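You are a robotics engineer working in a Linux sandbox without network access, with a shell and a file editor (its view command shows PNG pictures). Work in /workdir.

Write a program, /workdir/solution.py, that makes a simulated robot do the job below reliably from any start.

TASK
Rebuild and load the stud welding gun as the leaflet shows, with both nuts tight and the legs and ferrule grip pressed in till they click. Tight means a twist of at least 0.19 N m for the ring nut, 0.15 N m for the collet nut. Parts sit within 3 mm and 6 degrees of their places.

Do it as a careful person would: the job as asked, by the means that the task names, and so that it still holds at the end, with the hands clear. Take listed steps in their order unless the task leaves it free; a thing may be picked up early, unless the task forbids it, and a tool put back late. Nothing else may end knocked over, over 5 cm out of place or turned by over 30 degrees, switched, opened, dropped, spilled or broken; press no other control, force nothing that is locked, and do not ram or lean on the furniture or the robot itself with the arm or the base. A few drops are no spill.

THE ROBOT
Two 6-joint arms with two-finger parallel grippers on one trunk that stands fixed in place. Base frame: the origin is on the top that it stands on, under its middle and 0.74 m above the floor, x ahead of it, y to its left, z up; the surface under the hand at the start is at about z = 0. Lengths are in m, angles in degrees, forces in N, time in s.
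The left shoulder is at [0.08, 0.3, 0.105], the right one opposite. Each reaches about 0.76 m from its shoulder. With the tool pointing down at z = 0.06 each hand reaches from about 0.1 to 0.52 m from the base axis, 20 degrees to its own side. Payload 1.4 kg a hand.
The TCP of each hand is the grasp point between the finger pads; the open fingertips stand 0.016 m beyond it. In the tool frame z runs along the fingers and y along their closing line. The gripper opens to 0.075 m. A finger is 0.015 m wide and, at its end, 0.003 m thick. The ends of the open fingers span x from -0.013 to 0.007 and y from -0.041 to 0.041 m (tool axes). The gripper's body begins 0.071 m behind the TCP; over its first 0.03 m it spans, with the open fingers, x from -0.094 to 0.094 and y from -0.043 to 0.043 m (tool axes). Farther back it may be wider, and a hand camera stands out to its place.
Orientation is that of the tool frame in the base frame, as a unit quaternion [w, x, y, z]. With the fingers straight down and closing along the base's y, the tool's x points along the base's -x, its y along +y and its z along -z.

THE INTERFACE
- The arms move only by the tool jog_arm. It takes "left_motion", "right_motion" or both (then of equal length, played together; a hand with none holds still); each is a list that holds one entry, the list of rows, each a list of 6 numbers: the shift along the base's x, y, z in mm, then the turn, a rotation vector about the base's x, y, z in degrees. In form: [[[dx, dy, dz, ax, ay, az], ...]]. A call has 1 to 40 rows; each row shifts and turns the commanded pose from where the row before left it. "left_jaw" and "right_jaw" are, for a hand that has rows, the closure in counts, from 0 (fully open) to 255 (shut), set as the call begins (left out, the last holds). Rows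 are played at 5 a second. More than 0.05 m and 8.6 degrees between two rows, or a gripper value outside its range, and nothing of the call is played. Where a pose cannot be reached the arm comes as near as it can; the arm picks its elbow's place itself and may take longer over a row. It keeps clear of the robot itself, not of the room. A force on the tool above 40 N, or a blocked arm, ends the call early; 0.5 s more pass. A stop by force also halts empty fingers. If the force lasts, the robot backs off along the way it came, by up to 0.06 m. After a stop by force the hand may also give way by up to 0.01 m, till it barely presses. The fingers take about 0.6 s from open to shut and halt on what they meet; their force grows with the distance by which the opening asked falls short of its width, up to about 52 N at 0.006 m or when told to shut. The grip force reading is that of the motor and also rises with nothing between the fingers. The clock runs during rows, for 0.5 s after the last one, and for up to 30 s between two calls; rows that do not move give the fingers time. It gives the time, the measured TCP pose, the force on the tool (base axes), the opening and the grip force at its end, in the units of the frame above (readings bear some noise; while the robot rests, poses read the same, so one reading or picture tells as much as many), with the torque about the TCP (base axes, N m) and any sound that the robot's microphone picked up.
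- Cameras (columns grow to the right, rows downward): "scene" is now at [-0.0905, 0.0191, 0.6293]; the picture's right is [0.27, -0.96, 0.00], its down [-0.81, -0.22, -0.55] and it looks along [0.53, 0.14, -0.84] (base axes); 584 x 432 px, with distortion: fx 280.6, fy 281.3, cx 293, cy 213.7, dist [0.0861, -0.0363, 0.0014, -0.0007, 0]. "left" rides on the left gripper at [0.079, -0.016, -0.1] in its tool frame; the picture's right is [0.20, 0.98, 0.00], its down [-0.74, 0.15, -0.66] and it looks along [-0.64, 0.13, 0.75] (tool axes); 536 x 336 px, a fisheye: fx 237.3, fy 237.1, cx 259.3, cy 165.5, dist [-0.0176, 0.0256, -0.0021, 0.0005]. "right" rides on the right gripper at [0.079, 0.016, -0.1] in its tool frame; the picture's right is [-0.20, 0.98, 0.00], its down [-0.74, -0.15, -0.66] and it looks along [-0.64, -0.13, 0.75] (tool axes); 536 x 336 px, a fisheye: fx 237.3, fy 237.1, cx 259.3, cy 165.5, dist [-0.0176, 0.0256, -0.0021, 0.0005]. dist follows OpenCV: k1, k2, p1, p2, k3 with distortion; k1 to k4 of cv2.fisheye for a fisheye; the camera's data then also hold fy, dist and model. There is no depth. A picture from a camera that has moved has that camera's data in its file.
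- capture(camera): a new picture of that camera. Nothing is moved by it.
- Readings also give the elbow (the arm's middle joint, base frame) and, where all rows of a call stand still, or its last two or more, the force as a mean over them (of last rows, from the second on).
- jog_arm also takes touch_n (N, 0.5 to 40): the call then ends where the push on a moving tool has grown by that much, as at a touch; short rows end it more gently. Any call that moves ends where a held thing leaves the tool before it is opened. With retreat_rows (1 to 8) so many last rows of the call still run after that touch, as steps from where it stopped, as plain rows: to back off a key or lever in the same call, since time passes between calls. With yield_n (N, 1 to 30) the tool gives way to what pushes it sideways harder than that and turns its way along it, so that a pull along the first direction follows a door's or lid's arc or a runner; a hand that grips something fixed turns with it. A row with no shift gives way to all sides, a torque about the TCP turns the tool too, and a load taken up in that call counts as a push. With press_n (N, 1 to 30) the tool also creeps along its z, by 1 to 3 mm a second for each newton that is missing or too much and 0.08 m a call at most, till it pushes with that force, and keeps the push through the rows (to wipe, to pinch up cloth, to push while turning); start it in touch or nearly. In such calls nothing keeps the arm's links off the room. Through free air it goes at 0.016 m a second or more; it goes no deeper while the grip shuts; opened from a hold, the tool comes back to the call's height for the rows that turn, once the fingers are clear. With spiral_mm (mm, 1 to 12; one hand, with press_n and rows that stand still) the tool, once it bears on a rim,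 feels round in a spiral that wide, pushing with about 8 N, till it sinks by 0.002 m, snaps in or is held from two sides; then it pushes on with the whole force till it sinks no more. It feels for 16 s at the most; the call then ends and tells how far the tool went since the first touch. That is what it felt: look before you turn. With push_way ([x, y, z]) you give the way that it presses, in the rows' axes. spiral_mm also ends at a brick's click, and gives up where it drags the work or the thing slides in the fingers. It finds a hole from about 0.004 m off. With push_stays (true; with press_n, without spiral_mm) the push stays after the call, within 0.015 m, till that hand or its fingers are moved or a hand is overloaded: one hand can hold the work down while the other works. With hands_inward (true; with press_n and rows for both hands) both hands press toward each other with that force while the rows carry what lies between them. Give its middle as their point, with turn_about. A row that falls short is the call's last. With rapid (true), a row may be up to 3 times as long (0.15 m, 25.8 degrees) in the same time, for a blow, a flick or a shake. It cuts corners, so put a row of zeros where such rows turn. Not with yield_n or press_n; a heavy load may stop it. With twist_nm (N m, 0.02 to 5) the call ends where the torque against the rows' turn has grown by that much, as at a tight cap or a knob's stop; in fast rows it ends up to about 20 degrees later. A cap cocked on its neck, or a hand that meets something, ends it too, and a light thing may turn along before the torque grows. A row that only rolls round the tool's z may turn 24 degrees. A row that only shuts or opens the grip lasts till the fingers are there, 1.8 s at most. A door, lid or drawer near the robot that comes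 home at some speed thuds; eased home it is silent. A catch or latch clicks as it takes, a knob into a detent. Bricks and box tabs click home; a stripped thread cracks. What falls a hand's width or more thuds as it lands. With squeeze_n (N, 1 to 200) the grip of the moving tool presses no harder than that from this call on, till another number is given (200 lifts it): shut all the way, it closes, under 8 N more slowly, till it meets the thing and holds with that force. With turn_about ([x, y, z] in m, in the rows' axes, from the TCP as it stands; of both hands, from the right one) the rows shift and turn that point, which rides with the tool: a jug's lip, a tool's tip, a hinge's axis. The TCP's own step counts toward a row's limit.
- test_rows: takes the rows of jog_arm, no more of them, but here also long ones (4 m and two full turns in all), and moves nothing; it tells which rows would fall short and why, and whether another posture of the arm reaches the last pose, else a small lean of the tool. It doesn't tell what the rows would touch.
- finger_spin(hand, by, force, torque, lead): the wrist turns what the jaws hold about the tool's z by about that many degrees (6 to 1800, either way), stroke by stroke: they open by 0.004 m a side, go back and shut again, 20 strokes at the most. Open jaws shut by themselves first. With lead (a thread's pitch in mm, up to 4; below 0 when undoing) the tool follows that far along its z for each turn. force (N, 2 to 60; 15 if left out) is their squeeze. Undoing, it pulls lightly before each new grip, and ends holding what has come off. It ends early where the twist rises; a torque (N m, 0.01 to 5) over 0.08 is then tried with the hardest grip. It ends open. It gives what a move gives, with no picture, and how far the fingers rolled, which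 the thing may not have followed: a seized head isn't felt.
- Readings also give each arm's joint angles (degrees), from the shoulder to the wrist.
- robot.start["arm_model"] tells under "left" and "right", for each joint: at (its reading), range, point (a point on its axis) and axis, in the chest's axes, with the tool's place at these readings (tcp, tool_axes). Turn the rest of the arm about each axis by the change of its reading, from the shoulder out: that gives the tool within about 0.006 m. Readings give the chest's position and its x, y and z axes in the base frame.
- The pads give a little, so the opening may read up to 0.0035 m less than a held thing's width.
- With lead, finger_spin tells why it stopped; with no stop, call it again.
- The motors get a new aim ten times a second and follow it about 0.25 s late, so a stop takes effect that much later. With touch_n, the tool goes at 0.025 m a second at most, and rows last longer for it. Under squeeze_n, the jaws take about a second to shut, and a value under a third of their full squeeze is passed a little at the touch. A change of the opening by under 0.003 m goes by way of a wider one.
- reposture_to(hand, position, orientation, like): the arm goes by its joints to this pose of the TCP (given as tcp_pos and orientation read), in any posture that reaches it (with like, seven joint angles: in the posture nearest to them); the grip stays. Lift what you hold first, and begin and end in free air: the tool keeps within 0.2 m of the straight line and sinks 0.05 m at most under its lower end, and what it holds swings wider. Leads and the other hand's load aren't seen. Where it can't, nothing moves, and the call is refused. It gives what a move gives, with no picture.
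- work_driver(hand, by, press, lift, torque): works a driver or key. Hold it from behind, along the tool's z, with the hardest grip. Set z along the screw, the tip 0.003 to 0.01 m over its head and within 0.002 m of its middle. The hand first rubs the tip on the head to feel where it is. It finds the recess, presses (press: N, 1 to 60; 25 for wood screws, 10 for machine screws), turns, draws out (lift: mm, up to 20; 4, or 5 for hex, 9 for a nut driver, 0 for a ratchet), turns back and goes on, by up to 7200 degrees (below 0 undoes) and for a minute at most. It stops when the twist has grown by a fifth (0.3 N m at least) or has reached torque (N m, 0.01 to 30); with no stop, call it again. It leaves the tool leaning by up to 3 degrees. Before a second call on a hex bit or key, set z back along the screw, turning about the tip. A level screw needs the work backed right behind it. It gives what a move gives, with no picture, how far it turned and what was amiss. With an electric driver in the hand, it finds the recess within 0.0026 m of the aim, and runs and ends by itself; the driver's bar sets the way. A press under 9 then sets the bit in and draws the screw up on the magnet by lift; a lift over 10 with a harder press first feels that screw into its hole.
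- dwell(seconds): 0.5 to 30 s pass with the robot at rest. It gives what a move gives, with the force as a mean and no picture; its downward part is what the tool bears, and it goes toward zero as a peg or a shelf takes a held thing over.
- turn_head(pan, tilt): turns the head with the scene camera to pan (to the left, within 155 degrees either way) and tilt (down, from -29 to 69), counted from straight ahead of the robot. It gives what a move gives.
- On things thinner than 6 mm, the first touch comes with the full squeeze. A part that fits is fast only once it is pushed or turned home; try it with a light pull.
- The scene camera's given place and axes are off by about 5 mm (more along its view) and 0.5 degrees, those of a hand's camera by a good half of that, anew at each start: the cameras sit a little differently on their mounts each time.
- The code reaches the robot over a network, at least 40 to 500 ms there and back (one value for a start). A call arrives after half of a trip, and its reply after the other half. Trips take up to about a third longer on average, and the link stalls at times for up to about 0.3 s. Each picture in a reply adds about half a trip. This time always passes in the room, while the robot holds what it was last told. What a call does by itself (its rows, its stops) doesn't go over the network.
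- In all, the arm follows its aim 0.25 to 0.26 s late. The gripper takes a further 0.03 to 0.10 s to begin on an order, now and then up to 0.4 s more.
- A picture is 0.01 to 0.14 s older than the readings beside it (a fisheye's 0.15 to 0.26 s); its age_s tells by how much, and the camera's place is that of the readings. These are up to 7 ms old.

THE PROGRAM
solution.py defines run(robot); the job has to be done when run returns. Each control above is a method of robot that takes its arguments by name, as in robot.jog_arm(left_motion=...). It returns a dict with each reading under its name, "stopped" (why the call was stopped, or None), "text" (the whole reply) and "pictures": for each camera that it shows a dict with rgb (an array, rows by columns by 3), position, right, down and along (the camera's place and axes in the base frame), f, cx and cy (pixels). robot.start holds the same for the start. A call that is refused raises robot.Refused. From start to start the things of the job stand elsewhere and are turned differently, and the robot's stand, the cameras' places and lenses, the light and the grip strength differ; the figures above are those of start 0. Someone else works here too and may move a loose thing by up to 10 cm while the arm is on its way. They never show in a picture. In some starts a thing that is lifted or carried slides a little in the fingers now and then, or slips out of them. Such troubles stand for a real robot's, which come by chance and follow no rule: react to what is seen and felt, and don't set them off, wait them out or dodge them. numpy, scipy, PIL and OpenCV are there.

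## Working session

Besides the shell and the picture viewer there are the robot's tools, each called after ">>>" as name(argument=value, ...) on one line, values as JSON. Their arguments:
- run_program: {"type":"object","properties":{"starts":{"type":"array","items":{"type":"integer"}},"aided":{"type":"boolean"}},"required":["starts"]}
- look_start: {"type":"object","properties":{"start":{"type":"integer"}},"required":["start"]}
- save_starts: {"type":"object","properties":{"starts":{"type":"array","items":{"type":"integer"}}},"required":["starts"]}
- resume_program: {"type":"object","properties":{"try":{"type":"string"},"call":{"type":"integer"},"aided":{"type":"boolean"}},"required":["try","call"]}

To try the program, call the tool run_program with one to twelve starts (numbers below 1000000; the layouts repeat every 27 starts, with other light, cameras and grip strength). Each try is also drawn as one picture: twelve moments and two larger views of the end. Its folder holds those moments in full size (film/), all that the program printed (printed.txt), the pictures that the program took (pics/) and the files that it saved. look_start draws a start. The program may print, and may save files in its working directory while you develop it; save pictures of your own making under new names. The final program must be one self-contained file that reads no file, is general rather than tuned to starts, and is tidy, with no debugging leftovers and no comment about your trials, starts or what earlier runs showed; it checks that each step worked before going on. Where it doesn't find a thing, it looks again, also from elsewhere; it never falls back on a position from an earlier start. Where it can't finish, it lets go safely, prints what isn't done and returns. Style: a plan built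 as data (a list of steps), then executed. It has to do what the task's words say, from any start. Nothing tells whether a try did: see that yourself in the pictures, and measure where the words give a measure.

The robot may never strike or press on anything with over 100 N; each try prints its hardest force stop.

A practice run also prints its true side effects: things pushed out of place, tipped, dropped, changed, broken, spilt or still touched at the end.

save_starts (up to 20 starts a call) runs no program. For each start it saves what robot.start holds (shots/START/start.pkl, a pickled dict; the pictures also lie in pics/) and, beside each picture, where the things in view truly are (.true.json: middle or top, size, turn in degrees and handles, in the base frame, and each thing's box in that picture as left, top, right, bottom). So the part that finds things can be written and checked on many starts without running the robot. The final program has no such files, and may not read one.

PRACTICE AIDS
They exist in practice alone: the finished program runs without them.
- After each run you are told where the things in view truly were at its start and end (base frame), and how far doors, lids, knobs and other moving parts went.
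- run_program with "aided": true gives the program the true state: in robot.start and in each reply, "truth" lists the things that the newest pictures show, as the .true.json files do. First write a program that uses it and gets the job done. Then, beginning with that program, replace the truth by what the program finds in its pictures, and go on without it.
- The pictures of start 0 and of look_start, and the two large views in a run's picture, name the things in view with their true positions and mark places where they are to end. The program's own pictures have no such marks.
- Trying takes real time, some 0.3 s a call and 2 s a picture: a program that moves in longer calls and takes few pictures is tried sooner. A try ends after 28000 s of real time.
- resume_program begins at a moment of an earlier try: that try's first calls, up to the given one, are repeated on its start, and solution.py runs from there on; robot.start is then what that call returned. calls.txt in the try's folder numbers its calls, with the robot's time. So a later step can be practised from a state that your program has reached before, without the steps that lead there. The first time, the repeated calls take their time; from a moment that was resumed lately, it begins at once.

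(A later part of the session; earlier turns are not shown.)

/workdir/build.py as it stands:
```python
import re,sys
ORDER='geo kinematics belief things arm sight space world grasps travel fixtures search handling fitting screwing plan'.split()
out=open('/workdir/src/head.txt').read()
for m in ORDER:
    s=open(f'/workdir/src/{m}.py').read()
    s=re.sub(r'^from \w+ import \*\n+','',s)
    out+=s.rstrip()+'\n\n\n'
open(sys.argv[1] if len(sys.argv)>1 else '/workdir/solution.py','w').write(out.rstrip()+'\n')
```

```bash
cd /workdir && cp solution.py tmp/solution_before.py && python3 build.py && cmp solution.py tmp/solution_before.py && echo same; wc -l solution.py; grep -n "for look in range(3)" solution.py; grep -n "truth\|open(\|pickle\|import " solution.py | head -30; ls runs | tail -5
```

```text
same
2832 solution.py
2152:    for look in range(3):
6:import re
7:from contextlib import contextmanager, suppress
8:from dataclasses import dataclass
9:from itertools import product
11:import cv2
12:import numpy as np
13:from scipy.spatial import ConvexHull
14:from scipy.spatial.transform import Rotation
053_start388
053_start389
053_start390
053_start391
053_start392
```

```bash
cd /workdir && sed -n 2135,2200p solution.py; sed -n 1,60p solution.py
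```

```text
    spots, eyes = WORK_AREA[::5], []
    nearness = np.array([around(point, 60) for point in spots])
    for look in range(looks):
        if all(part.found for part in parts):
            return
        with suppress(Trouble):
            if look % 5 == 0:
                take_stock(world.look("scene"))
            else:
                best = (nearness @ world.chance).argmax()
                world.chance *= 1 - 0.5 * nearness[best]
                take_stock(look_at(world, spots[best] + 8 * UP, world.arms.values(), eyes))


def revisit(world, part, holder, places):
    """Looks for a part at places in the gun or the rack."""
    eyes, merits = [], np.zeros(len(places))
    for look in range(3):
        view = look_at(world, apply(holder.pose @ places[0], part.middle), world.arms.values(), eyes)
        for i, T in enumerate(places):
            part.put(T, [1, 1, 2.5, 1.5, 1.5, 2], holder)
            fit = view.find(part)
            merits[i] += 0 if fit is None else fit.merit / 3
        part.lose()
    if merits.max() > 0.45:
        part.put(places[merits.argmax()], [1, 1, 2.5, 1.5, 1.5, 2], holder)
        view.measure(part)


def locate(world, part, haunts):
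    """Finds a lost part on the table, or else at one of its haunts nearby; a fallen one is viewed from all sides."""
    last, eyes = part.position, []
    expect(world, last, 170)
    search(world, [part], 10)
    while part.fallen and part.found and len(eyes) < 3:
        take_stock(look_at(world, apply(part.pose, part.middle), world.arms.values(), eyes))
    if part.fallen and part.found:
        part.ground()
    for holder, places in haunts:
        if not part.found and norm(((holder.pose @ places[0])[:3, 3] - last)[:2]) < 30:
            revisit(world, part, holder, places)
    if not part.found:
        part.put(pose(last), FIXED)
        part.found, part.fallen = False, True
        raise Trouble(f"the {part.name} is nowhere to be seen")


class Survey:
    """Finds the fixtures, the hands' true places and the loose parts."""

    def __str__(self):
        return "looking the bench over"

    def do(self, world):
        for arm in world.arms.values():
            if world.setbacks:
                park(world, arm, 50 * (world.setbacks % 2))
            else:
                arm.must_follow(paced(arm.side, [arm.joints, np.array([arm.joints[0], *TUCKED])]))
        for pan in 15, 40, -15, -40:
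            world.rig.call("turn_head", pan=pan, tilt=58 - 3 * world.setbacks)
            view = world.look("scene")
            if find_fixtures(world, view):
                break
        else:
            raise Trouble("the gun, the rack or the leaflet is not in sight")
"""Rebuilds and loads the stud welding gun in the order of its leaflet.

The job is the list PLAN at the end of this file. All things are found by their colours and measured by
their edges; one filter keeps the true places of the hands, cameras and parts.
"""
import re
from contextlib import contextmanager, suppress
from dataclasses import dataclass
from itertools import product

import cv2
import numpy as np
from scipy.spatial import ConvexHull
from scipy.spatial.transform import Rotation

# ---------------------------------------------------------------- poses (mm, degrees)

RAD = np.pi / 180
UP = np.array([0.0, 0.0, 1.0])


def norm(v):
    return float(np.linalg.norm(v))


def unit(v):
    v = np.asarray(v, float)
    return v / (np.linalg.norm(v, axis=-1, keepdims=True) + 1e-12)


def wrap(angle, period=360.0):
    return (angle + period / 2) % period - period / 2


def bearing(v):
    return float(np.arctan2(v[1], v[0]) / RAD)


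def rot(vector):
    return cv2.Rodrigues(np.asarray(vector, float) * RAD)[0]


def rotvec(R):
    return Rotation.from_matrix(R[:3, :3]).as_rotvec() / RAD


def rot_y(a):
    return rot([0, a, 0])


def rot_z(a):
    return rot([0, 0, a])


def pose(p=(0, 0, 0), R=None):
    T = np.eye(4)
    T[:3, 3] = p
    if R is not None:
        T[:3, :3] = R
    return T
```

```bash
cd /workdir && sed -n 2620,2832p solution.py
```

```text
        clear = headroom(part, arm.pose)
        let_go(arm, part, world.gun)
        arm.glide(backed_off(arm, arm.pose, max(clear + 3, 25)), 6, free=False)
        seat = pose((0, fitting.y, fitting.rest), rot_z(self.yaw))
        shows = fitting.rest + part.kind.height > BOSS_TOP
        if shows and not seen_seated(world, part, seat, 7 if fitting.click else 2):
            raise Trouble(f"the {part.name} is not in its seat")
        if fitting.click and not world.rig.clicked:
            raise Trouble(f"the {part.name} did not click")
        part.seat_at(seat, world.gun)


# ---------------------------------------------------------------- tightening a nut


@dataclass
class Tightening:
    """A nut is screwed down to rest (mm over the table), till it bears a twist (N m) well above needed."""
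    name: str
    rest: float
    pitch: float
    needed: float

    def __str__(self):
        return f"tightening the {self.name}"

    def do(self, world):
        Strokes(world, world.parts[self.name], self).run()


class Strokes:
    """Turns a nut clockwise about the gun's axis, with a new grip for each stroke."""

    YAWS = np.arange(-270, 271, 6)
    PUSH = 2.5

    def __init__(self, world, nut, tightening):
        self.world, self.nut, self.tightening = world, nut, tightening
        self.arm, self.slant, self.first, self.last = self.widest_stroke()
        self.yaw, self.turned, self.start = (self.first + self.last) / 2 + 18, 0.0, nut.seat[2, 3]

    def widest_stroke(self):
        found = []
        for arm in self.world.arms.values():
            space = Space(self.world, arm, self.nut.kind.width + 10, ignore=[self.nut], alone=True)
            for slant in range(0, 41, 5):
                tools = np.array([self.tool(yaw, slant, self.tightening.rest) for yaw in self.YAWS])
                free = np.isfinite(posture_costs(space, tools, 6, spare=3))
                ends = np.flatnonzero(np.diff(np.concatenate([[0], free, [0]]))).reshape(-1, 2)
                away = norm(arm.pose[:3, 3] - self.nut.position)
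                found += [(min(6 * (b - a), 220) - slant - away / 8, arm, slant, self.YAWS[b - 1], self.YAWS[a])
                          for a, b in ends if b - a > 5]
        if not found:
            raise Trouble(f"no arm has room to turn the {self.nut.name}")
        return max(found, key=lambda stroke: stroke[0])[1:]

    def height(self, turned):
        return max(self.start - turned / 360 * self.tightening.pitch, self.tightening.rest)

    def tool(self, yaw, slant, height):
        return self.world.gun.pose @ pose(height * UP) @ holding(self.nut.kind.tips[0], yaw, slant)

    def arc(self, to, step):
        """Joint angles that swing the hand round the axis from its present yaw."""
        return self.arm.joints_along([self.tool(yaw, self.slant, self.height(self.turned + max(self.yaw - yaw, 0)))
                                      for yaw in between(self.yaw, to, step)])

    def read_yaw(self):
        yaw = bearing(np.cross((inv(self.world.gun.pose) @ self.arm.pose)[:3, 1], UP))
        return self.yaw + wrap(yaw - self.yaw)

    def turn(self, to, step, **options):
        """Turns the gripped nut; tells whether it went without a stop."""
        push = self.arm.give(-self.PUSH * UP, point=self.nut.position)
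        done = self.arm.follow(self.arc(to, step), push=push, free=False, **options)
        before, self.yaw = self.yaw, (self.yaw + to) / 2
        self.yaw = self.read_yaw()
        self.turned += before - self.yaw
        return done

    def grip(self):
        self.world.look(self.arm.side)
        self.arm.settle(self.tool(self.yaw, self.slant, self.height(self.turned)), 1.0)
        self.arm.grip(200)
        check_width(self.arm, self.nut)

    def release(self):
        self.arm.relax()
        self.arm.open_to(self.nut.kind.width + 10)

    def regrip(self):
        self.release()
        self.arm.must_follow(self.arc(self.first, 7.5))
        self.yaw = self.first
        self.grip()

    def wrench(self):
        """Leads the hand by a few degrees at a time, which bounds the twist; tells whether the nut is tight."""
        for nudge in range(14):
            if self.yaw < self.last + 6:
                self.regrip()
            self.turn(self.yaw - 5, 2.5, rest=2)
            twist_read = self.world.rig.reply[self.arm.side + "_ft_torque"][2]
            if twist_read > 2 * self.tightening.needed + 0.05:
                return True
            if nudge > 0 and twist_read < 0.15:
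                break
        return False

    def screw(self):
        expected = (self.start - self.tightening.rest) / self.tightening.pitch * 360
        for _ in range(int((expected + 900) / (self.first - self.last)) + 4):
            if self.yaw < self.last + 12:
                self.regrip()
            if not self.turn(self.last, 6, twist_nm=self.tightening.needed + 0.1) and self.wrench():
                return
        raise Trouble(f"the {self.nut.name} does not get tight")

    def leave(self):
        self.nut.seat_at(pose(self.height(self.turned) * UP), self.world.gun)
        self.release()
        self.arm.glide(backed_off(self.arm, self.arm.pose, 35), 6, free=False)

    def run(self):
        world, arm, nut, tightening = self.world, self.arm, self.nut, self.tightening
        busy = [self.tool(yaw, self.slant, self.start) for yaw in (self.first, self.last, self.yaw)]
        stand_by(world, world.other(arm), busy)
        travel(world, arm, backed_off(arm, busy[-1], 35), nut.kind.width + 10)
        world.look(arm.side)
        with undone_by(self.leave):
            arm.glide(self.tool(self.yaw, self.slant, self.start), 4)
            self.grip()
            self.screw()
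        self.leave()
        seat = pose(tightening.rest * UP)
        seated = seen_seated(world, nut, seat)
        nut.seat_at(seat if seated or not nut.found else pose(nut.local[2, 3] * UP), world.gun)
        if not seated:
            raise Trouble(f"the {nut.name} is not down on its seat")


LEGS = ("first gun leg", "second gun leg")
PLAN = [
    Survey(),
    Fitting("plunge spring", 90, [into(125)], drop=24),
    Fitting("gun piston", 112, [into(125)]),
    Fitting("ring nut", 119.7, [over(170, "gun piston"), over(159, "gun piston"), over(125)]),
    Tightening("ring nut", 115, 1.6, 0.19),
    Fitting("dust bellows", 131, [over(170, "gun piston"), over(159, "gun piston")]),
    Fitting("stud collet", 154, [into(170, "gun piston")]),
    Fitting("collet nut", 161.3, [over(192, "stud collet"), over(179, "stud collet"), over(170, "stud collet")]),
    Tightening("collet nut", 158, 1.1, 0.15),
    Fitting("long weld stud", 173, [into(192, "stud collet")]),
    Fitting("first gun leg", 90, [into(114)], y=LEG_SPAN, click=True),
    Fitting("second gun leg", 90, [into(114)], y=-LEG_SPAN, click=True),
    Fitting("foot plate", 194.5, [over(223, *LEGS), over(208, *LEGS)], yaw=90),
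    Fitting("ferrule grip", 194.5, [over(223, "long weld stud"), over(213, "foot plate"), into(205, "foot plate")],
            click=True),
    Fitting("ceramic ferrule", 206, [over(223, "long weld stud"), into(214.5, "ferrule grip")], drop=2),
]
ATTEMPTS = 10


def regroup(world):
    """After a trouble: finds out what the hands still hold, and makes room for a new attempt."""
    for arm in world.arms.values():
        arm.relax()
        if arm.load is not None and not spans(arm, arm.load):
            arm.load.lose()
            arm.load.fallen, arm.load = True, None
    if world.setbacks > 1 and world.gun.found:
        for arm in world.arms.values():
            with suppress(Trouble):
                if arm.load is None and world.setbacks % 3 == 0:
                    arm.wrist.forget(0.4)
                    calibrate(world, arm)
                park(world, arm)


def carry_out(world, step):
    """Does one step of the plan, trying again after a trouble; tells whether it is done."""
    for world.setbacks in range(ATTEMPTS):
        try:
            if world.setbacks:
                regroup(world)
            step.do(world)
            return True
        except (Trouble, ValueError) as trouble:
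            print(f"While {step}: {trouble}.")
    return False


def stand_down(world):
    """Puts down what a hand still holds, and takes both hands clear."""
    for arm in world.arms.values():
        with suppress(Trouble):
            if arm.load is not None:
                set_down(world, arm, free_spots(world, arm.load))
    for arm in world.arms.values():
        with suppress(Trouble):
            park(world, arm)


def run(robot):
    world = World(robot)
    left = list(PLAN)
    while left and carry_out(world, left[0]):
        left.pop(0)
    stand_down(world)
    print("Not done: " + ", ".join(map(str, left)) + "." if left else "The gun is rebuilt and loaded.")
    for name in "long weld stud", "ceramic ferrule":
        if world.parts[name].fallen:
            print(f"The {name} fell, and its ends look alike: it may be upside down.")
```

```bash
cd /workdir && grep -n "for look in range(3)" src/*.py && sed -i 's/for look in range(3):/for _ in range(3):/' src/*.py && python3 build.py && diff solution.py tmp/solution_before.py; python3 -m py_compile solution.py && cp solution.py tmp/solution_final1.py && md5sum solution.py
```

```text
src/search.py:251:    for look in range(3):
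2152c2152
<     for _ in range(3):
---
>     for look in range(3):
06060ca5ee0d7bf08e6dc56127a56e82  solution.py
```

>>> run_program(starts=[400,401,402,403,404,405,406,407,408,409,410,411])

```text
start 400: the program ran to its end; ended at 942 s after 484 calls; force stops 0; side effects: none; picture: runs/054_start400/film.png
truly, at the start (base frame, m): plunge spring middle [0.201, 0.368, 0.011], turned -153.0 degrees; gun piston middle [0.344, 0.344, 0.029], turned 136.0 degrees; dust bellows middle [0.21, 0.175, 0.011], turned -54.0 degrees; stud collet middle [0.317, -0.297, 0.019], turned 67.0 degrees; long weld stud middle [0.38, -0.145, 0.029], turned -90.0 degrees; foot plate middle [0.125, 0.015, 0.006], turned -56.0 degrees; ceramic ferrule middle [0.199, -0.002, 0.008], turned -106.0 degrees; ring nut middle [0.486, -0.035, 0.008], turned -156.0 degrees; collet nut middle [0.283, 0.301, 0.008], turned 121.0 degrees; gun leg middle [0.38, -0.195, 0.063], turned -90.0 degrees; gun leg middle [0.38, -0.245, 0.063], turned -90.0 degrees; ferrule grip middle [0.256, -0.078, 0.01], turned -75.0 degrees; leaflet middle [0.643, 0.436, 0.133], turned -93.0 degrees
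truly, at the end (base frame, m): gun piston middle [0.33, 0.1, 0.141], turned 89.0 degrees; dust bellows middle [0.33, 0.1, 0.142], turned 46.0 degrees; stud collet middle [0.33, 0.1, 0.173], turned 59.0 degrees; foot plate middle [0.33, 0.1, 0.2], turned -90.0 degrees; ceramic ferrule middle [0.329, 0.099, 0.214], turned -129.0 degrees; ring nut middle [0.33, 0.1, 0.123], turned -145.0 degrees; collet nut middle [0.33, 0.1, 0.166], turned 69.0 degrees; gun leg middle [0.33, 0.146, 0.149], turned -40.0 degrees; gun leg middle [0.33, 0.054, 0.149], turned -50.0 degrees; ferrule grip middle [0.33, 0.1, 0.205], turned -34.0 degrees
The gun is rebuilt and loaded.

start 401: the program ran to its end; ended at 1091 s after 600 calls; force stops 0; side effects: none; picture: runs/054_start401/film.png
truly, at the start (base frame, m): plunge spring middle [0.216, 0.12, 0.011], turned -43.0 degrees; gun piston middle [0.402, 0.468, 0.029], turned 138.0 degrees; dust bellows middle [0.263, 0.338, 0.011], turned 4.0 degrees; stud collet middle [0.292, 0.217, 0.019], turned 167.0 degrees; long weld stud middle [0.38, -0.145, 0.029], turned -90.0 degrees; foot plate middle [0.148, -0.116, 0.006], turned 113.0 degrees; ceramic ferrule middle [0.426, 0.005, 0.008], turned -157.0 degrees; ring nut middle [0.201, 0.361, 0.008], turned 81.0 degrees; collet nut middle [0.432, 0.286, 0.008], turned -43.0 degrees; gun leg middle [0.38, -0.195, 0.063], turned -90.0 degrees; gun leg middle [0.38, -0.245, 0.063], turned -90.0 degrees; ferrule grip middle [0.431, 0.141, 0.01], turned -84.0 degrees; leaflet middle [0.597, 0.431, 0.133], turned -91.0 degrees
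truly, at the end (base frame, m): gun piston middle [0.33, 0.1, 0.141], turned 89.0 degrees; dust bellows middle [0.33, 0.1, 0.142], turned -116.0 degrees; stud collet middle [0.331, 0.1, 0.173], turned 165.0 degrees; long weld stud middle [0.331, 0.1, 0.198], turned -9.0 degrees; foot plate middle [0.33, 0.1, 0.2], turned 90.0 degrees; ceramic ferrule middle [0.331, 0.1, 0.214], turned 104.0 degrees; ring nut middle [0.33, 0.1, 0.123], turned 141.0 degrees; collet nut middle [0.33, 0.1, 0.166], turned -53.0 degrees; gun leg middle [0.33, 0.146, 0.149], turned -50.0 degrees; gun leg middle [0.33, 0.054, 0.149], turned -60.0 degrees; ferrule grip middle [0.33, 0.1, 0.205], turned -6.0 degrees
While fitting the second gun leg: the second gun leg does not go in.
The gun is rebuilt and loaded.

start 402: the program ran to its end; ended at 1091 s after 521 calls; force stops 0; side effects: none; picture: runs/054_start402/film.png
truly, at the start (base frame, m): plunge spring middle [0.163, 0.465, 0.011], turned -82.0 degrees; gun piston middle [0.101, 0.092, 0.029], turned -24.0 degrees; dust bellows middle [0.299, 0.228, 0.011], turned 101.0 degrees; stud collet middle [0.196, 0.084, 0.019], turned -172.0 degrees; long weld stud middle [0.33, -0.145, 0.029], turned -90.0 degrees; foot plate middle [0.306, -0.033, 0.006], turned 33.0 degrees; ceramic ferrule middle [0.333, -0.319, 0.008], turned 156.0 degrees; ring nut middle [0.211, 0.305, 0.008], turned -150.0 degrees; collet nut middle [0.43, 0.133, 0.008], turned -179.0 degrees; gun leg middle [0.33, -0.195, 0.063], turned -90.0 degrees; gun leg middle [0.33, -0.245, 0.063], turned -90.0 degrees; ferrule grip middle [0.225, -0.158, 0.01], turned -114.0 degrees; leaflet middle [0.56, 0.383, 0.133], turned -95.0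 degrees
truly, at the end (base frame, m): gun piston middle [0.28, 0.1, 0.141], turned -1.0 degrees; dust bellows middle [0.28, 0.1, 0.142], turned 91.0 degrees; stud collet middle [0.28, 0.1, 0.173], turned 132.0 degrees; foot plate middle [0.279, 0.1, 0.2], turned 90.0 degrees; ceramic ferrule middle [0.279, 0.1, 0.214], turned -86.0 degrees; ring nut middle [0.28, 0.1, 0.123], turned -105.0 degrees; collet nut middle [0.28, 0.1, 0.166], turned -100.0 degrees; gun leg middle [0.28, 0.146, 0.149], turned -50.0 degrees; gun leg middle [0.28, 0.054, 0.149], turned -31.0 degrees; ferrule grip middle [0.279, 0.1, 0.205], turned -24.0 degrees; leaflet middle [0.56, 0.383, 0.133], turned -95.0 degrees
The gun is rebuilt and loaded.

start 403: the program ran to its end; ended at 1376 s after 601 calls; force stops 0; side effects: none; picture: runs/054_start403/film.png
truly, at the start (base frame, m): plunge spring middle [0.178, 0.034, 0.011], turned -83.0 degrees; gun piston middle [0.331, 0.173, 0.029], turned 167.0 degrees; dust bellows middle [0.339, 0.432, 0.011], turned -79.0 degrees; stud collet middle [0.42, -0.212, 0.019], turned 170.0 degrees; long weld stud middle [0.33, -0.195, 0.029], turned -90.0 degrees; foot plate middle [0.185, -0.226, 0.006], turned -39.0 degrees; ceramic ferrule middle [0.004, -0.188, 0.008], turned -159.0 degrees; ring nut middle [0.393, 0.088, 0.008], turned 114.0 degrees; collet nut middle [0.279, 0.237, 0.008], turned 22.0 degrees; gun leg middle [0.33, -0.245, 0.063], turned -90.0 degrees; gun leg middle [0.33, -0.295, 0.063], turned -90.0 degrees; ferrule grip middle [0.403, -0.016, 0.01], turned 1.0 degrees; leaflet middle [0.483, 0.388, 0.133], turned -91.0 degrees
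truly, at the end (base frame, m): dust bellows middle [0.28, 0.05, 0.142], turned 176.0 degrees; stud collet middle [0.28, 0.05, 0.173], turned -161.0 degrees; foot plate middle [0.28, 0.049, 0.2], turned -90.0 degrees; ceramic ferrule middle [0.28, 0.049, 0.214], turned 46.0 degrees; ring nut middle [0.28, 0.05, 0.123], turned -180.0 degrees; collet nut middle [0.28, 0.05, 0.166], turned -69.0 degrees; gun leg middle [0.28, 0.096, 0.149], turned -52.0 degrees; gun leg middle [0.28, 0.004, 0.149], turned -21.0 degrees; ferrule grip middle [0.28, 0.049, 0.205], turned -60.0 degrees; leaflet middle [0.483, 0.388, 0.133], turned -91.0 degrees
While fitting the plunge spring: the right arm cannot reach that far.
The gun is rebuilt and loaded.

start 404: the program ran to its end; ended at 1169 s after 595 calls; force stops 0; side effects: none; picture: runs/054_start404/film.png
truly, at the start (base frame, m): plunge spring middle [0.181, 0.065, 0.011], turned 152.0 degrees; gun piston middle [0.238, 0.173, 0.029], turned 44.0 degrees; dust bellows middle [0.416, -0.004, 0.011], turned -46.0 degrees; stud collet middle [0.385, -0.286, 0.019], turned -150.0 degrees; long weld stud middle [0.33, -0.195, 0.029], turned -90.0 degrees; foot plate middle [0.229, -0.136, 0.006], turned -169.0 degrees; ceramic ferrule middle [0.434, -0.281, 0.008], turned -108.0 degrees; ring nut middle [0.398, 0.24, 0.008], turned 140.0 degrees; collet nut middle [0.131, 0.108, 0.008], turned -40.0 degrees; gun leg middle [0.33, -0.245, 0.063], turned -90.0 degrees; gun leg middle [0.33, -0.295, 0.063], turned -90.0 degrees; ferrule grip middle [0.142, -0.016, 0.01], turned -170.0 degrees; leaflet middle [0.584, 0.326, 0.133], turned -97.0 degrees
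truly, at the end (base frame, m): gun piston middle [0.28, 0.05, 0.141], turned -1.0 degrees; dust bellows middle [0.28, 0.05, 0.142], turned -97.0 degrees; stud collet middle [0.28, 0.05, 0.173], turned -126.0 degrees; foot plate middle [0.28, 0.05, 0.2], turned -90.0 degrees; ceramic ferrule middle [0.279, 0.05, 0.214], turned -67.0 degrees; ring nut middle [0.28, 0.05, 0.123], turned 140.0 degrees; collet nut middle [0.28, 0.05, 0.166], turned -31.0 degrees; gun leg middle [0.28, 0.096, 0.149], turned -122.0 degrees; gun leg middle [0.28, 0.004, 0.149], turned -17.0 degrees; ferrule grip middle [0.28, 0.05, 0.205], turned 109.0 degrees; leaflet middle [0.584, 0.326, 0.133], turned -97.0 degrees
While fitting the stud collet: the ceramic ferrule has moved.
While fitting the stud collet: the stud collet does not go in.
The gun is rebuilt and loaded.

start 405: the program ran to its end; ended at 981 s after 469 calls; force stops 0; side effects: none; picture: runs/054_start405/film.png
truly, at the start (base frame, m): plunge spring middle [0.274, 0.303, 0.011], turned -62.0 degrees; gun piston middle [0.202, 0.465, 0.029], turned -114.0 degrees; dust bellows middle [0.445, 0.298, 0.011], turned -103.0 degrees; stud collet middle [0.171, 0.168, 0.019], turned 14.0 degrees; long weld stud middle [0.33, -0.095, 0.029], turned -90.0 degrees; foot plate middle [0.358, 0.032, 0.006], turned 22.0 degrees; ceramic ferrule middle [0.177, -0.135, 0.008], turned -148.0 degrees; ring nut middle [0.316, 0.484, 0.008], turned -40.0 degrees; collet nut middle [0.417, 0.228, 0.008], turned -96.0 degrees; gun leg middle [0.33, -0.145, 0.063], turned -90.0 degrees; gun leg middle [0.33, -0.195, 0.063], turned -90.0 degrees; ferrule grip middle [0.41, -0.078, 0.01], turned -79.0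 degrees; leaflet middle [0.587, 0.433, 0.133], turned -87.0 degrees
truly, at the end (base frame, m): gun piston middle [0.28, 0.15, 0.141], turned 179.0 degrees; dust bellows middle [0.28, 0.15, 0.142], turned -174.0 degrees; stud collet middle [0.28, 0.15, 0.173], turned 63.0 degrees; long weld stud middle [0.28, 0.15, 0.198], turned -70.0 degrees; foot plate middle [0.28, 0.15, 0.2], turned -90.0 degrees; ceramic ferrule middle [0.28, 0.15, 0.214], turned -92.0 degrees; ring nut middle [0.28, 0.15, 0.123], turned -149.0 degrees; collet nut middle [0.28, 0.15, 0.166], turned -117.0 degrees; gun leg middle [0.28, 0.196, 0.149], turned -50.0 degrees; gun leg middle [0.28, 0.104, 0.149], turned -60.0 degrees; ferrule grip middle [0.28, 0.15, 0.205], turned -89.0 degrees; leaflet middle [0.587, 0.433, 0.133], turned -87.0 degrees
The gun is rebuilt and loaded.

start 406: the program ran to its end; ended at 1531 s after 675 calls; force stops 0; side effects: none; picture: runs/054_start406/film.png
truly, at the start (base frame, m): plunge spring middle [0.352, 0.196, 0.011], turned -159.0 degrees; gun piston middle [0.43, 0.287, 0.029], turned -28.0 degrees; dust bellows middle [0.241, 0.336, 0.011], turned 68.0 degrees; stud collet middle [0.418, 0.124, 0.019], turned 62.0 degrees; long weld stud middle [0.38, -0.245, 0.029], turned -90.0 degrees; foot plate middle [0.155, -0.067, 0.006], turned -107.0 degrees; ceramic ferrule middle [0.522, -0.233, 0.008], turned 116.0 degrees; ring nut middle [0.158, 0.154, 0.008], turned 108.0 degrees; collet nut middle [0.224, 0.183, 0.008], turned -36.0 degrees; gun leg middle [0.38, -0.295, 0.063], turned -90.0 degrees; gun leg middle [0.38, -0.345, 0.063], turned -90.0 degrees; ferrule grip middle [0.293, -0.1, 0.01], turned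 -161.0 degrees; leaflet middle [0.606, 0.314, 0.133], turned -76.0 degrees
truly, at the end (base frame, m): gun piston middle [0.33, 0.0, 0.141], turned -92.0 degrees; dust bellows middle [0.33, 0.0, 0.142], turned -178.0 degrees; stud collet middle [0.33, 0.0, 0.173], turned 90.0 degrees; foot plate middle [0.33, 0.0, 0.2], turned -90.0 degrees; ceramic ferrule middle [0.33, 0.0, 0.214], turned -136.0 degrees; ring nut middle [0.33, 0.0, 0.123], turned -3.0 degrees; collet nut middle [0.33, 0.0, 0.166], turned -79.0 degrees; gun leg middle [0.33, 0.046, 0.149], turned -40.0 degrees; gun leg middle [0.33, -0.046, 0.149], turned -17.0 degrees; ferrule grip middle [0.33, 0.0, 0.205], turned 158.0 degrees; leaflet middle [0.606, 0.314, 0.133], turned -76.0 degrees
While fitting the dust bellows: the dust bellows has moved.
While fitting the dust bellows: the left arm cannot reach that far.
While fitting the ceramic ferrule: the ceramic ferrule is not where it was.
The gun is rebuilt and loaded.

start 407: the program ran to its end; ended at 1280 s after 687 calls; force stops 0; side effects: none; picture: runs/054_start407/film.png
truly, at the start (base frame, m): plunge spring middle [0.215, 0.133, 0.011], turned 40.0 degrees; gun piston middle [0.524, 0.086, 0.029], turned -78.0 degrees; dust bellows middle [0.237, -0.08, 0.011], turned 41.0 degrees; stud collet middle [0.336, 0.087, 0.019], turned 54.0 degrees; long weld stud middle [0.38, -0.245, 0.029], turned -90.0 degrees; foot plate middle [0.286, -0.2, 0.006], turned 107.0 degrees; ceramic ferrule middle [0.424, -0.169, 0.008], turned 51.0 degrees; ring nut middle [0.249, 0.261, 0.008], turned -166.0 degrees; collet nut middle [0.148, 0.232, 0.008], turned 2.0 degrees; gun leg middle [0.38, -0.295, 0.063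], turned -90.0 degrees; gun leg middle [0.38, -0.345, 0.063], turned -90.0 degrees; ferrule grip middle [0.357, -0.455, 0.01], turned 87.0 degrees; leaflet middle [0.478, 0.379, 0.133], turned -102.0 degrees
truly, at the end (base frame, m): dust bellows middle [0.33, 0.0, 0.142], turned 170.0 degrees; stud collet middle [0.33, 0.0, 0.173], turned 126.0 degrees; foot plate middle [0.33, 0.001, 0.2], turned 90.0 degrees; ceramic ferrule middle [0.33, 0.001, 0.214], turned 61.0 degrees; ring nut middle [0.33, 0.0, 0.123], turned 144.0 degrees; collet nut middle [0.33, 0.001, 0.166], turned -139.0 degrees; gun leg middle [0.33, 0.046, 0.149], turned -30.0 degrees; gun leg middle [0.33, -0.046, 0.149], turned -35.0 degrees; ferrule grip middle [0.33, 0.001, 0.205], turned 147.0 degrees; leaflet middle [0.478, 0.379, 0.133], turned -102.0 degrees
While fitting the plunge spring: the plunge spring has moved.
While fitting the dust bellows: the dust bellows does not go in.
While fitting the dust bellows: the dust bellows does not go in.
The gun is rebuilt and loaded.

start 408: the program ran to its end; ended at 1009 s after 542 calls; force stops 0; side effects: none; picture: runs/054_start408/film.png
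truly, at the start (base frame, m): plunge spring middle [0.463, 0.045, 0.011], turned 107.0 degrees; gun piston middle [0.593, 0.364, 0.029], turned -173.0 degrees; dust bellows middle [0.549, 0.317, 0.011], turned -129.0 degrees; stud collet middle [0.279, -0.129, 0.019], turned 175.0 degrees; long weld stud middle [0.237, -0.018, 0.029], turned -135.0 degrees; foot plate middle [0.209, 0.312, 0.006], turned -114.0 degrees; ceramic ferrule middle [0.27, -0.087, 0.008], turned 47.0 degrees; ring nut middle [0.361, 0.447, 0.008], turned -47.0 degrees; collet nut middle [0.513, 0.375, 0.008], turned 142.0 degrees; gun leg middle [0.202, -0.053, 0.063], turned -135.0 degrees; gun leg middle [0.166, -0.088, 0.063], turned -135.0 degrees; ferrule grip middle [0.37, 0.291, 0.01], turned -117.0 degrees; leaflet middle [0.766, 0.198, 0.133], turned -154.0 degrees
truly, at the end (base frame, m): gun piston middle [0.375, 0.191, 0.141], turned 134.0 degrees; dust bellows middle [0.375, 0.191, 0.142], turned -155.0 degrees; stud collet middle [0.374, 0.191, 0.173], turned -70.0 degrees; long weld stud middle [0.374, 0.191, 0.198], turned -107.0 degrees; foot plate middle [0.375, 0.191, 0.2], turned -135.0 degrees; ceramic ferrule middle [0.374, 0.191, 0.214], turned 64.0 degrees; ring nut middle [0.375, 0.191, 0.123], turned -8.0 degrees; collet nut middle [0.375, 0.191, 0.166], turned 97.0 degrees; gun leg middle [0.407, 0.223, 0.149], turned -65.0 degrees; gun leg middle [0.342, 0.158, 0.149], turned -79.0 degrees; ferrule grip middle [0.375, 0.191, 0.205], turned -126.0 degrees
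While fitting the gun piston: the gun piston has moved.
While fitting the ring nut: the ring nut has moved.
The gun is rebuilt and loaded.

start 409: the program ran to its end; ended at 1127 s after 542 calls; force stops 0; side effects: none; picture: runs/054_start409/film.png
truly, at the start (base frame, m): plunge spring middle [0.289, 0.103, 0.011], turned 148.0 degrees; gun piston middle [0.548, 0.463, 0.029], turned 81.0 degrees; dust bellows middle [0.503, 0.338, 0.011], turned 164.0 degrees; stud collet middle [0.147, 0.043, 0.019], turned -47.0 degrees; long weld stud middle [0.237, -0.018, 0.029], turned -135.0 degrees; foot plate middle [0.214, 0.214, 0.006], turned 142.0 degrees; ceramic ferrule middle [0.375, -0.115, 0.008], turned 102.0 degrees; ring nut middle [0.285, 0.404, 0.008], turned 18.0 degrees; collet nut middle [0.292, 0.302, 0.008], turned 13.0 degrees; gun leg middle [0.202, -0.053, 0.063], turned -135.0 degrees; gun leg middle [0.166, -0.088, 0.063], turned -135.0 degrees; ferrule grip middle [0.373, 0.039, 0.01], turned -177.0 degrees; leaflet middle [0.778, 0.255, 0.133], turned -134.0 degrees
truly, at the end (base frame, m): gun piston middle [0.375, 0.191, 0.141], turned 44.0 degrees; dust bellows middle [0.375, 0.191, 0.142], turned 139.0 degrees; stud collet middle [0.375, 0.191, 0.173], turned -37.0 degrees; long weld stud middle [0.375, 0.192, 0.198], turned -74.0 degrees; foot plate middle [0.375, 0.191, 0.2], turned -135.0 degrees; ceramic ferrule middle [0.375, 0.191, 0.214], turned -169.0 degrees; ring nut middle [0.375, 0.191, 0.123], turned -87.0 degrees; collet nut middle [0.375, 0.191, 0.166], turned -73.0 degrees; gun leg middle [0.407, 0.223, 0.149], turned -65.0 degrees; gun leg middle [0.342, 0.158, 0.149], turned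 -76.0 degrees; ferrule grip middle [0.375, 0.191, 0.205], turned 147.0 degrees
While fitting the ceramic ferrule: no arm can bring the ceramic ferrule to its place.
The gun is rebuilt and loaded.

start 410: the program ran to its end; ended at 1105 s after 496 calls; force stops 0; side effects: none; picture: runs/054_start410/film.png
truly, at the start (base frame, m): plunge spring middle [0.505, 0.181, 0.011], turned -77.0 degrees; gun piston middle [0.564, 0.284, 0.029], turned -51.0 degrees; dust bellows middle [0.497, 0.269, 0.011], turned 79.0 degrees; stud collet middle [0.114, 0.137, 0.019], turned 175.0 degrees; long weld stud middle [0.237, -0.018, 0.029], turned -135.0 degrees; foot plate middle [0.38, -0.145, 0.006], turned 88.0 degrees; ceramic ferrule middle [0.217, 0.091, 0.008], turned -1.0 degrees; ring nut middle [0.19, 0.3, 0.008], turned -103.0 degrees; collet nut middle [0.363, 0.497, 0.008], turned -59.0 degrees; gun leg middle [0.202, -0.053, 0.063], turned -135.0 degrees; gun leg middle [0.166, -0.088, 0.063], turned -135.0 degrees; ferrule grip middle [0.384, 0.041, 0.01], turned -42.0 degrees; leaflet middle [0.729, 0.185, 0.133], turned -132.0 degrees
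truly, at the end (base frame, m): gun piston middle [0.375, 0.191, 0.141], turned -47.0 degrees; dust bellows middle [0.375, 0.191, 0.142], turned 58.0 degrees; stud collet middle [0.375, 0.191, 0.173], turned -140.0 degrees; long weld stud middle [0.375, 0.191, 0.198], turned -75.0 degrees; foot plate middle [0.374, 0.191, 0.2], turned -135.0 degrees; ceramic ferrule middle [0.374, 0.192, 0.214], turned -24.0 degrees; ring nut middle [0.375, 0.191, 0.123], turned -47.0 degrees; collet nut middle [0.375, 0.191, 0.166], turned -135.0 degrees; gun leg middle [0.407, 0.223, 0.149], turned -65.0 degrees; gun leg middle [0.342, 0.158, 0.149], turned -76.0 degrees; ferrule grip middle [0.374, 0.191, 0.205], turned -82.0 degrees
While fitting the plunge spring: the plunge spring has moved.
The gun is rebuilt and loaded.

start 411: the program ran to its end; ended at 985 s after 545 calls; force stops 0; side effects: none; picture: runs/054_start411/film.png
truly, at the start (base frame, m): plunge spring middle [0.35, 0.269, 0.011], turned 132.0 degrees; gun piston middle [0.306, 0.285, 0.029], turned -148.0 degrees; dust bellows middle [0.191, 0.169, 0.011], turned -109.0 degrees; stud collet middle [0.248, -0.117, 0.019], turned -8.0 degrees; long weld stud middle [0.38, -0.145, 0.029], turned -90.0 degrees; foot plate middle [0.476, -0.176, 0.006], turned -127.0 degrees; ceramic ferrule middle [0.331, -0.252, 0.008], turned 65.0 degrees; ring nut middle [0.171, 0.037, 0.008], turned 31.0 degrees; collet nut middle [0.254, 0.239, 0.008], turned 78.0 degrees; gun leg middle [0.38, -0.195, 0.063], turned -90.0 degrees; gun leg middle [0.38, -0.245, 0.063], turned -90.0 degrees; ferrule grip middle [0.257, -0.071, 0.01], turned -126.0 degrees; leaflet middle [0.61, 0.311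, 0.133], turned -98.0 degrees
truly, at the end (base frame, m): dust bellows middle [0.33, 0.1, 0.142], turned -14.0 degrees; stud collet middle [0.33, 0.1, 0.173], turned 75.0 degrees; foot plate middle [0.33, 0.1, 0.2], turned -90.0 degrees; ceramic ferrule middle [0.33, 0.1, 0.214], turned 148.0 degrees; ring nut middle [0.33, 0.1, 0.123], turned 121.0 degrees; collet nut middle [0.33, 0.1, 0.166], turned 3.0 degrees; gun leg middle [0.33, 0.146, 0.149], turned -39.0 degrees; gun leg middle [0.33, 0.054, 0.149], turned -60.0 degrees; ferrule grip middle [0.33, 0.1, 0.205], turned -90.0 degrees
While fitting the ferrule grip: the ferrule grip did not click.
The gun is rebuilt and loaded.
```

```bash
cd /workdir && md5sum solution.py tmp/solution_final1.py && ls runs/054_start400 runs/054_start400/film && cat runs/054_start411/printed.txt && head -5 runs/054_start411/calls.txt && tail -5 runs/054_start411/calls.txt
```

```text
06060ca5ee0d7bf08e6dc56127a56e82  solution.py
06060ca5ee0d7bf08e6dc56127a56e82  tmp/solution_final1.py
runs/054_start400:
calls.txt
film
film.png
pics
printed.txt
solution.py

runs/054_start400/film:
00_0s.png
01_43s.png
02_67s.png
03_113s.png
04_158s.png
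05_227s.png
06_282s.png
07_398s.png
08_556s.png
09_726s.png
10_810s.png
11_942s.png
While fitting the ferrule grip: the ferrule grip did not click.
The gun is rebuilt and loaded.
1 3.7 s jog_arm
2 6.9 s jog_arm
3 8.1 s turn_head
4 8.2 s capture
5 20.4 s turn_head
541 976.0 s jog_arm
542 976.0 s capture
543 976.7 s capture
544 980.5 s jog_arm
545 985.3 s jog_arm
```

View /workdir/runs/054_start411/film.png

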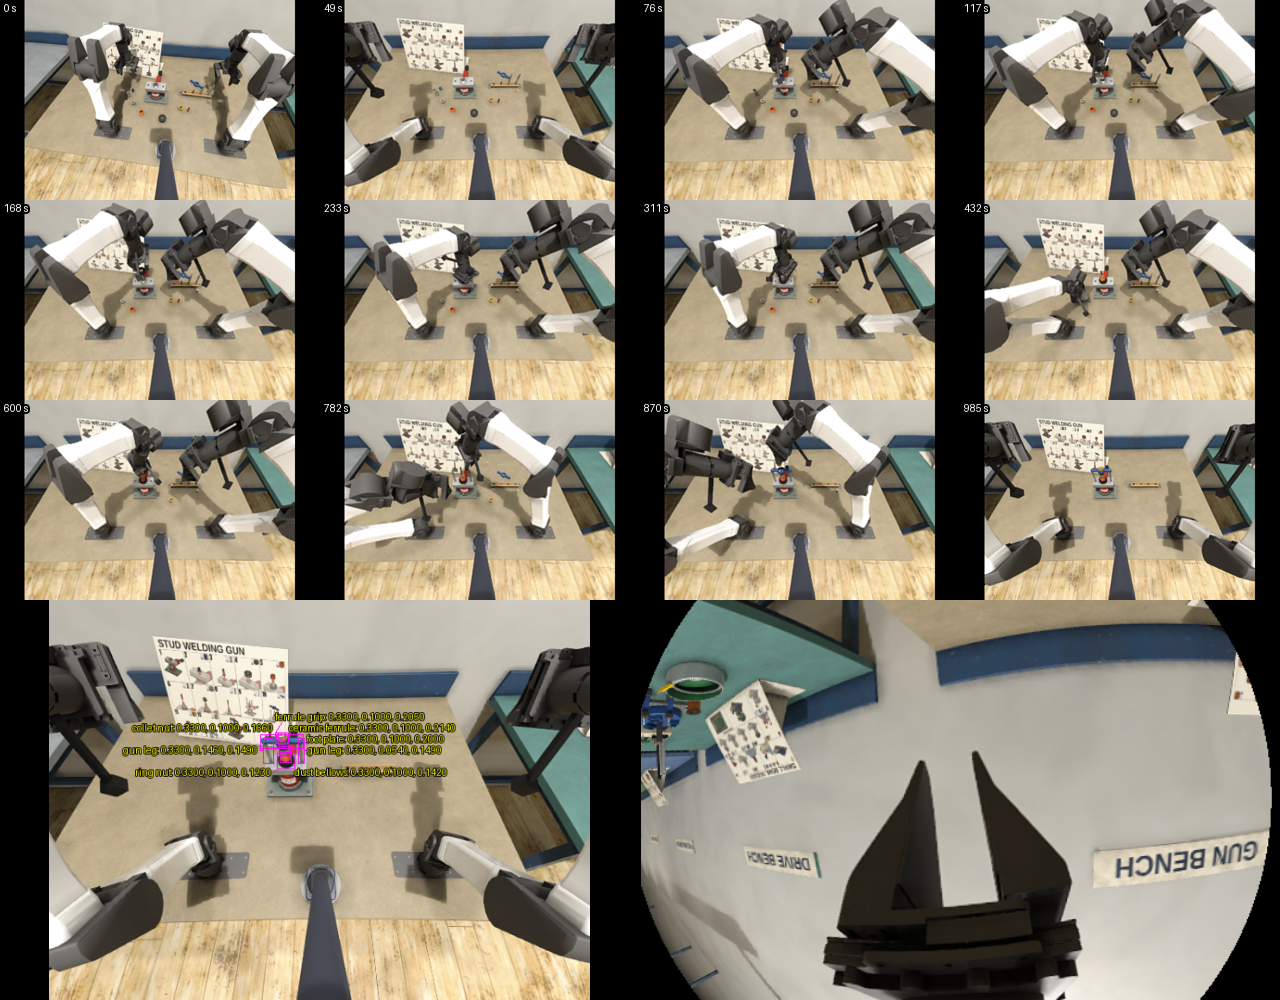

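```bash
cd /workdir && grep -n "clicked" solution.py; for s in 400 401 402 403 404 405 406 407 408 409 410 411; do echo -n "$s: "; ls runs/054_start$s/pics | wc -l; ls runs/054_start$s/pics | grep png | tail -4 | tr '\n' ' '; echo; cmp runs/054_start$s/solution.py solution.py; done
```

```text
1049:        self.robot, self.reply, self.clicked = robot, robot.start, False
1063:            self.clicked = sound == "snap"
2494:            world.rig.clicked, world.tried = False, []
2497:        if part.parent is world.gun and sits(part, self.at(self.rest), 2) and world.rig.clicked >= self.click:
2602:            if self.world.rig.clicked if click else self.height < level + 1.8:
2627:        if fitting.click and not world.rig.clicked:
400: 296
522_right.png 523_left.png 533_left.png 534_right.png 
401: 372
640_left.png 641_right.png 650_left.png 651_right.png 
402: 324
557_right.png 558_left.png 570_left.png 571_right.png 
403: 352
644_right.png 645_left.png 655_left.png 656_right.png 
404: 366
633_right.png 634_left.png 645_left.png 646_right.png 
405: 290
506_left.png 507_right.png 517_left.png 518_right.png 
406: 394
722_right.png 723_left.png 732_left.png 733_right.png 
407: 400
731_right.png 732_left.png 741_left.png 742_right.png 
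408: 318
580_left.png 581_right.png 592_left.png 593_right.png 
409: 328
581_left.png 582_right.png 592_left.png 593_right.png 
410: 300
532_left.png 533_right.png 543_left.png 544_right.png 
411: 312
583_right.png 584_left.png 594_left.png 595_right.png 
```

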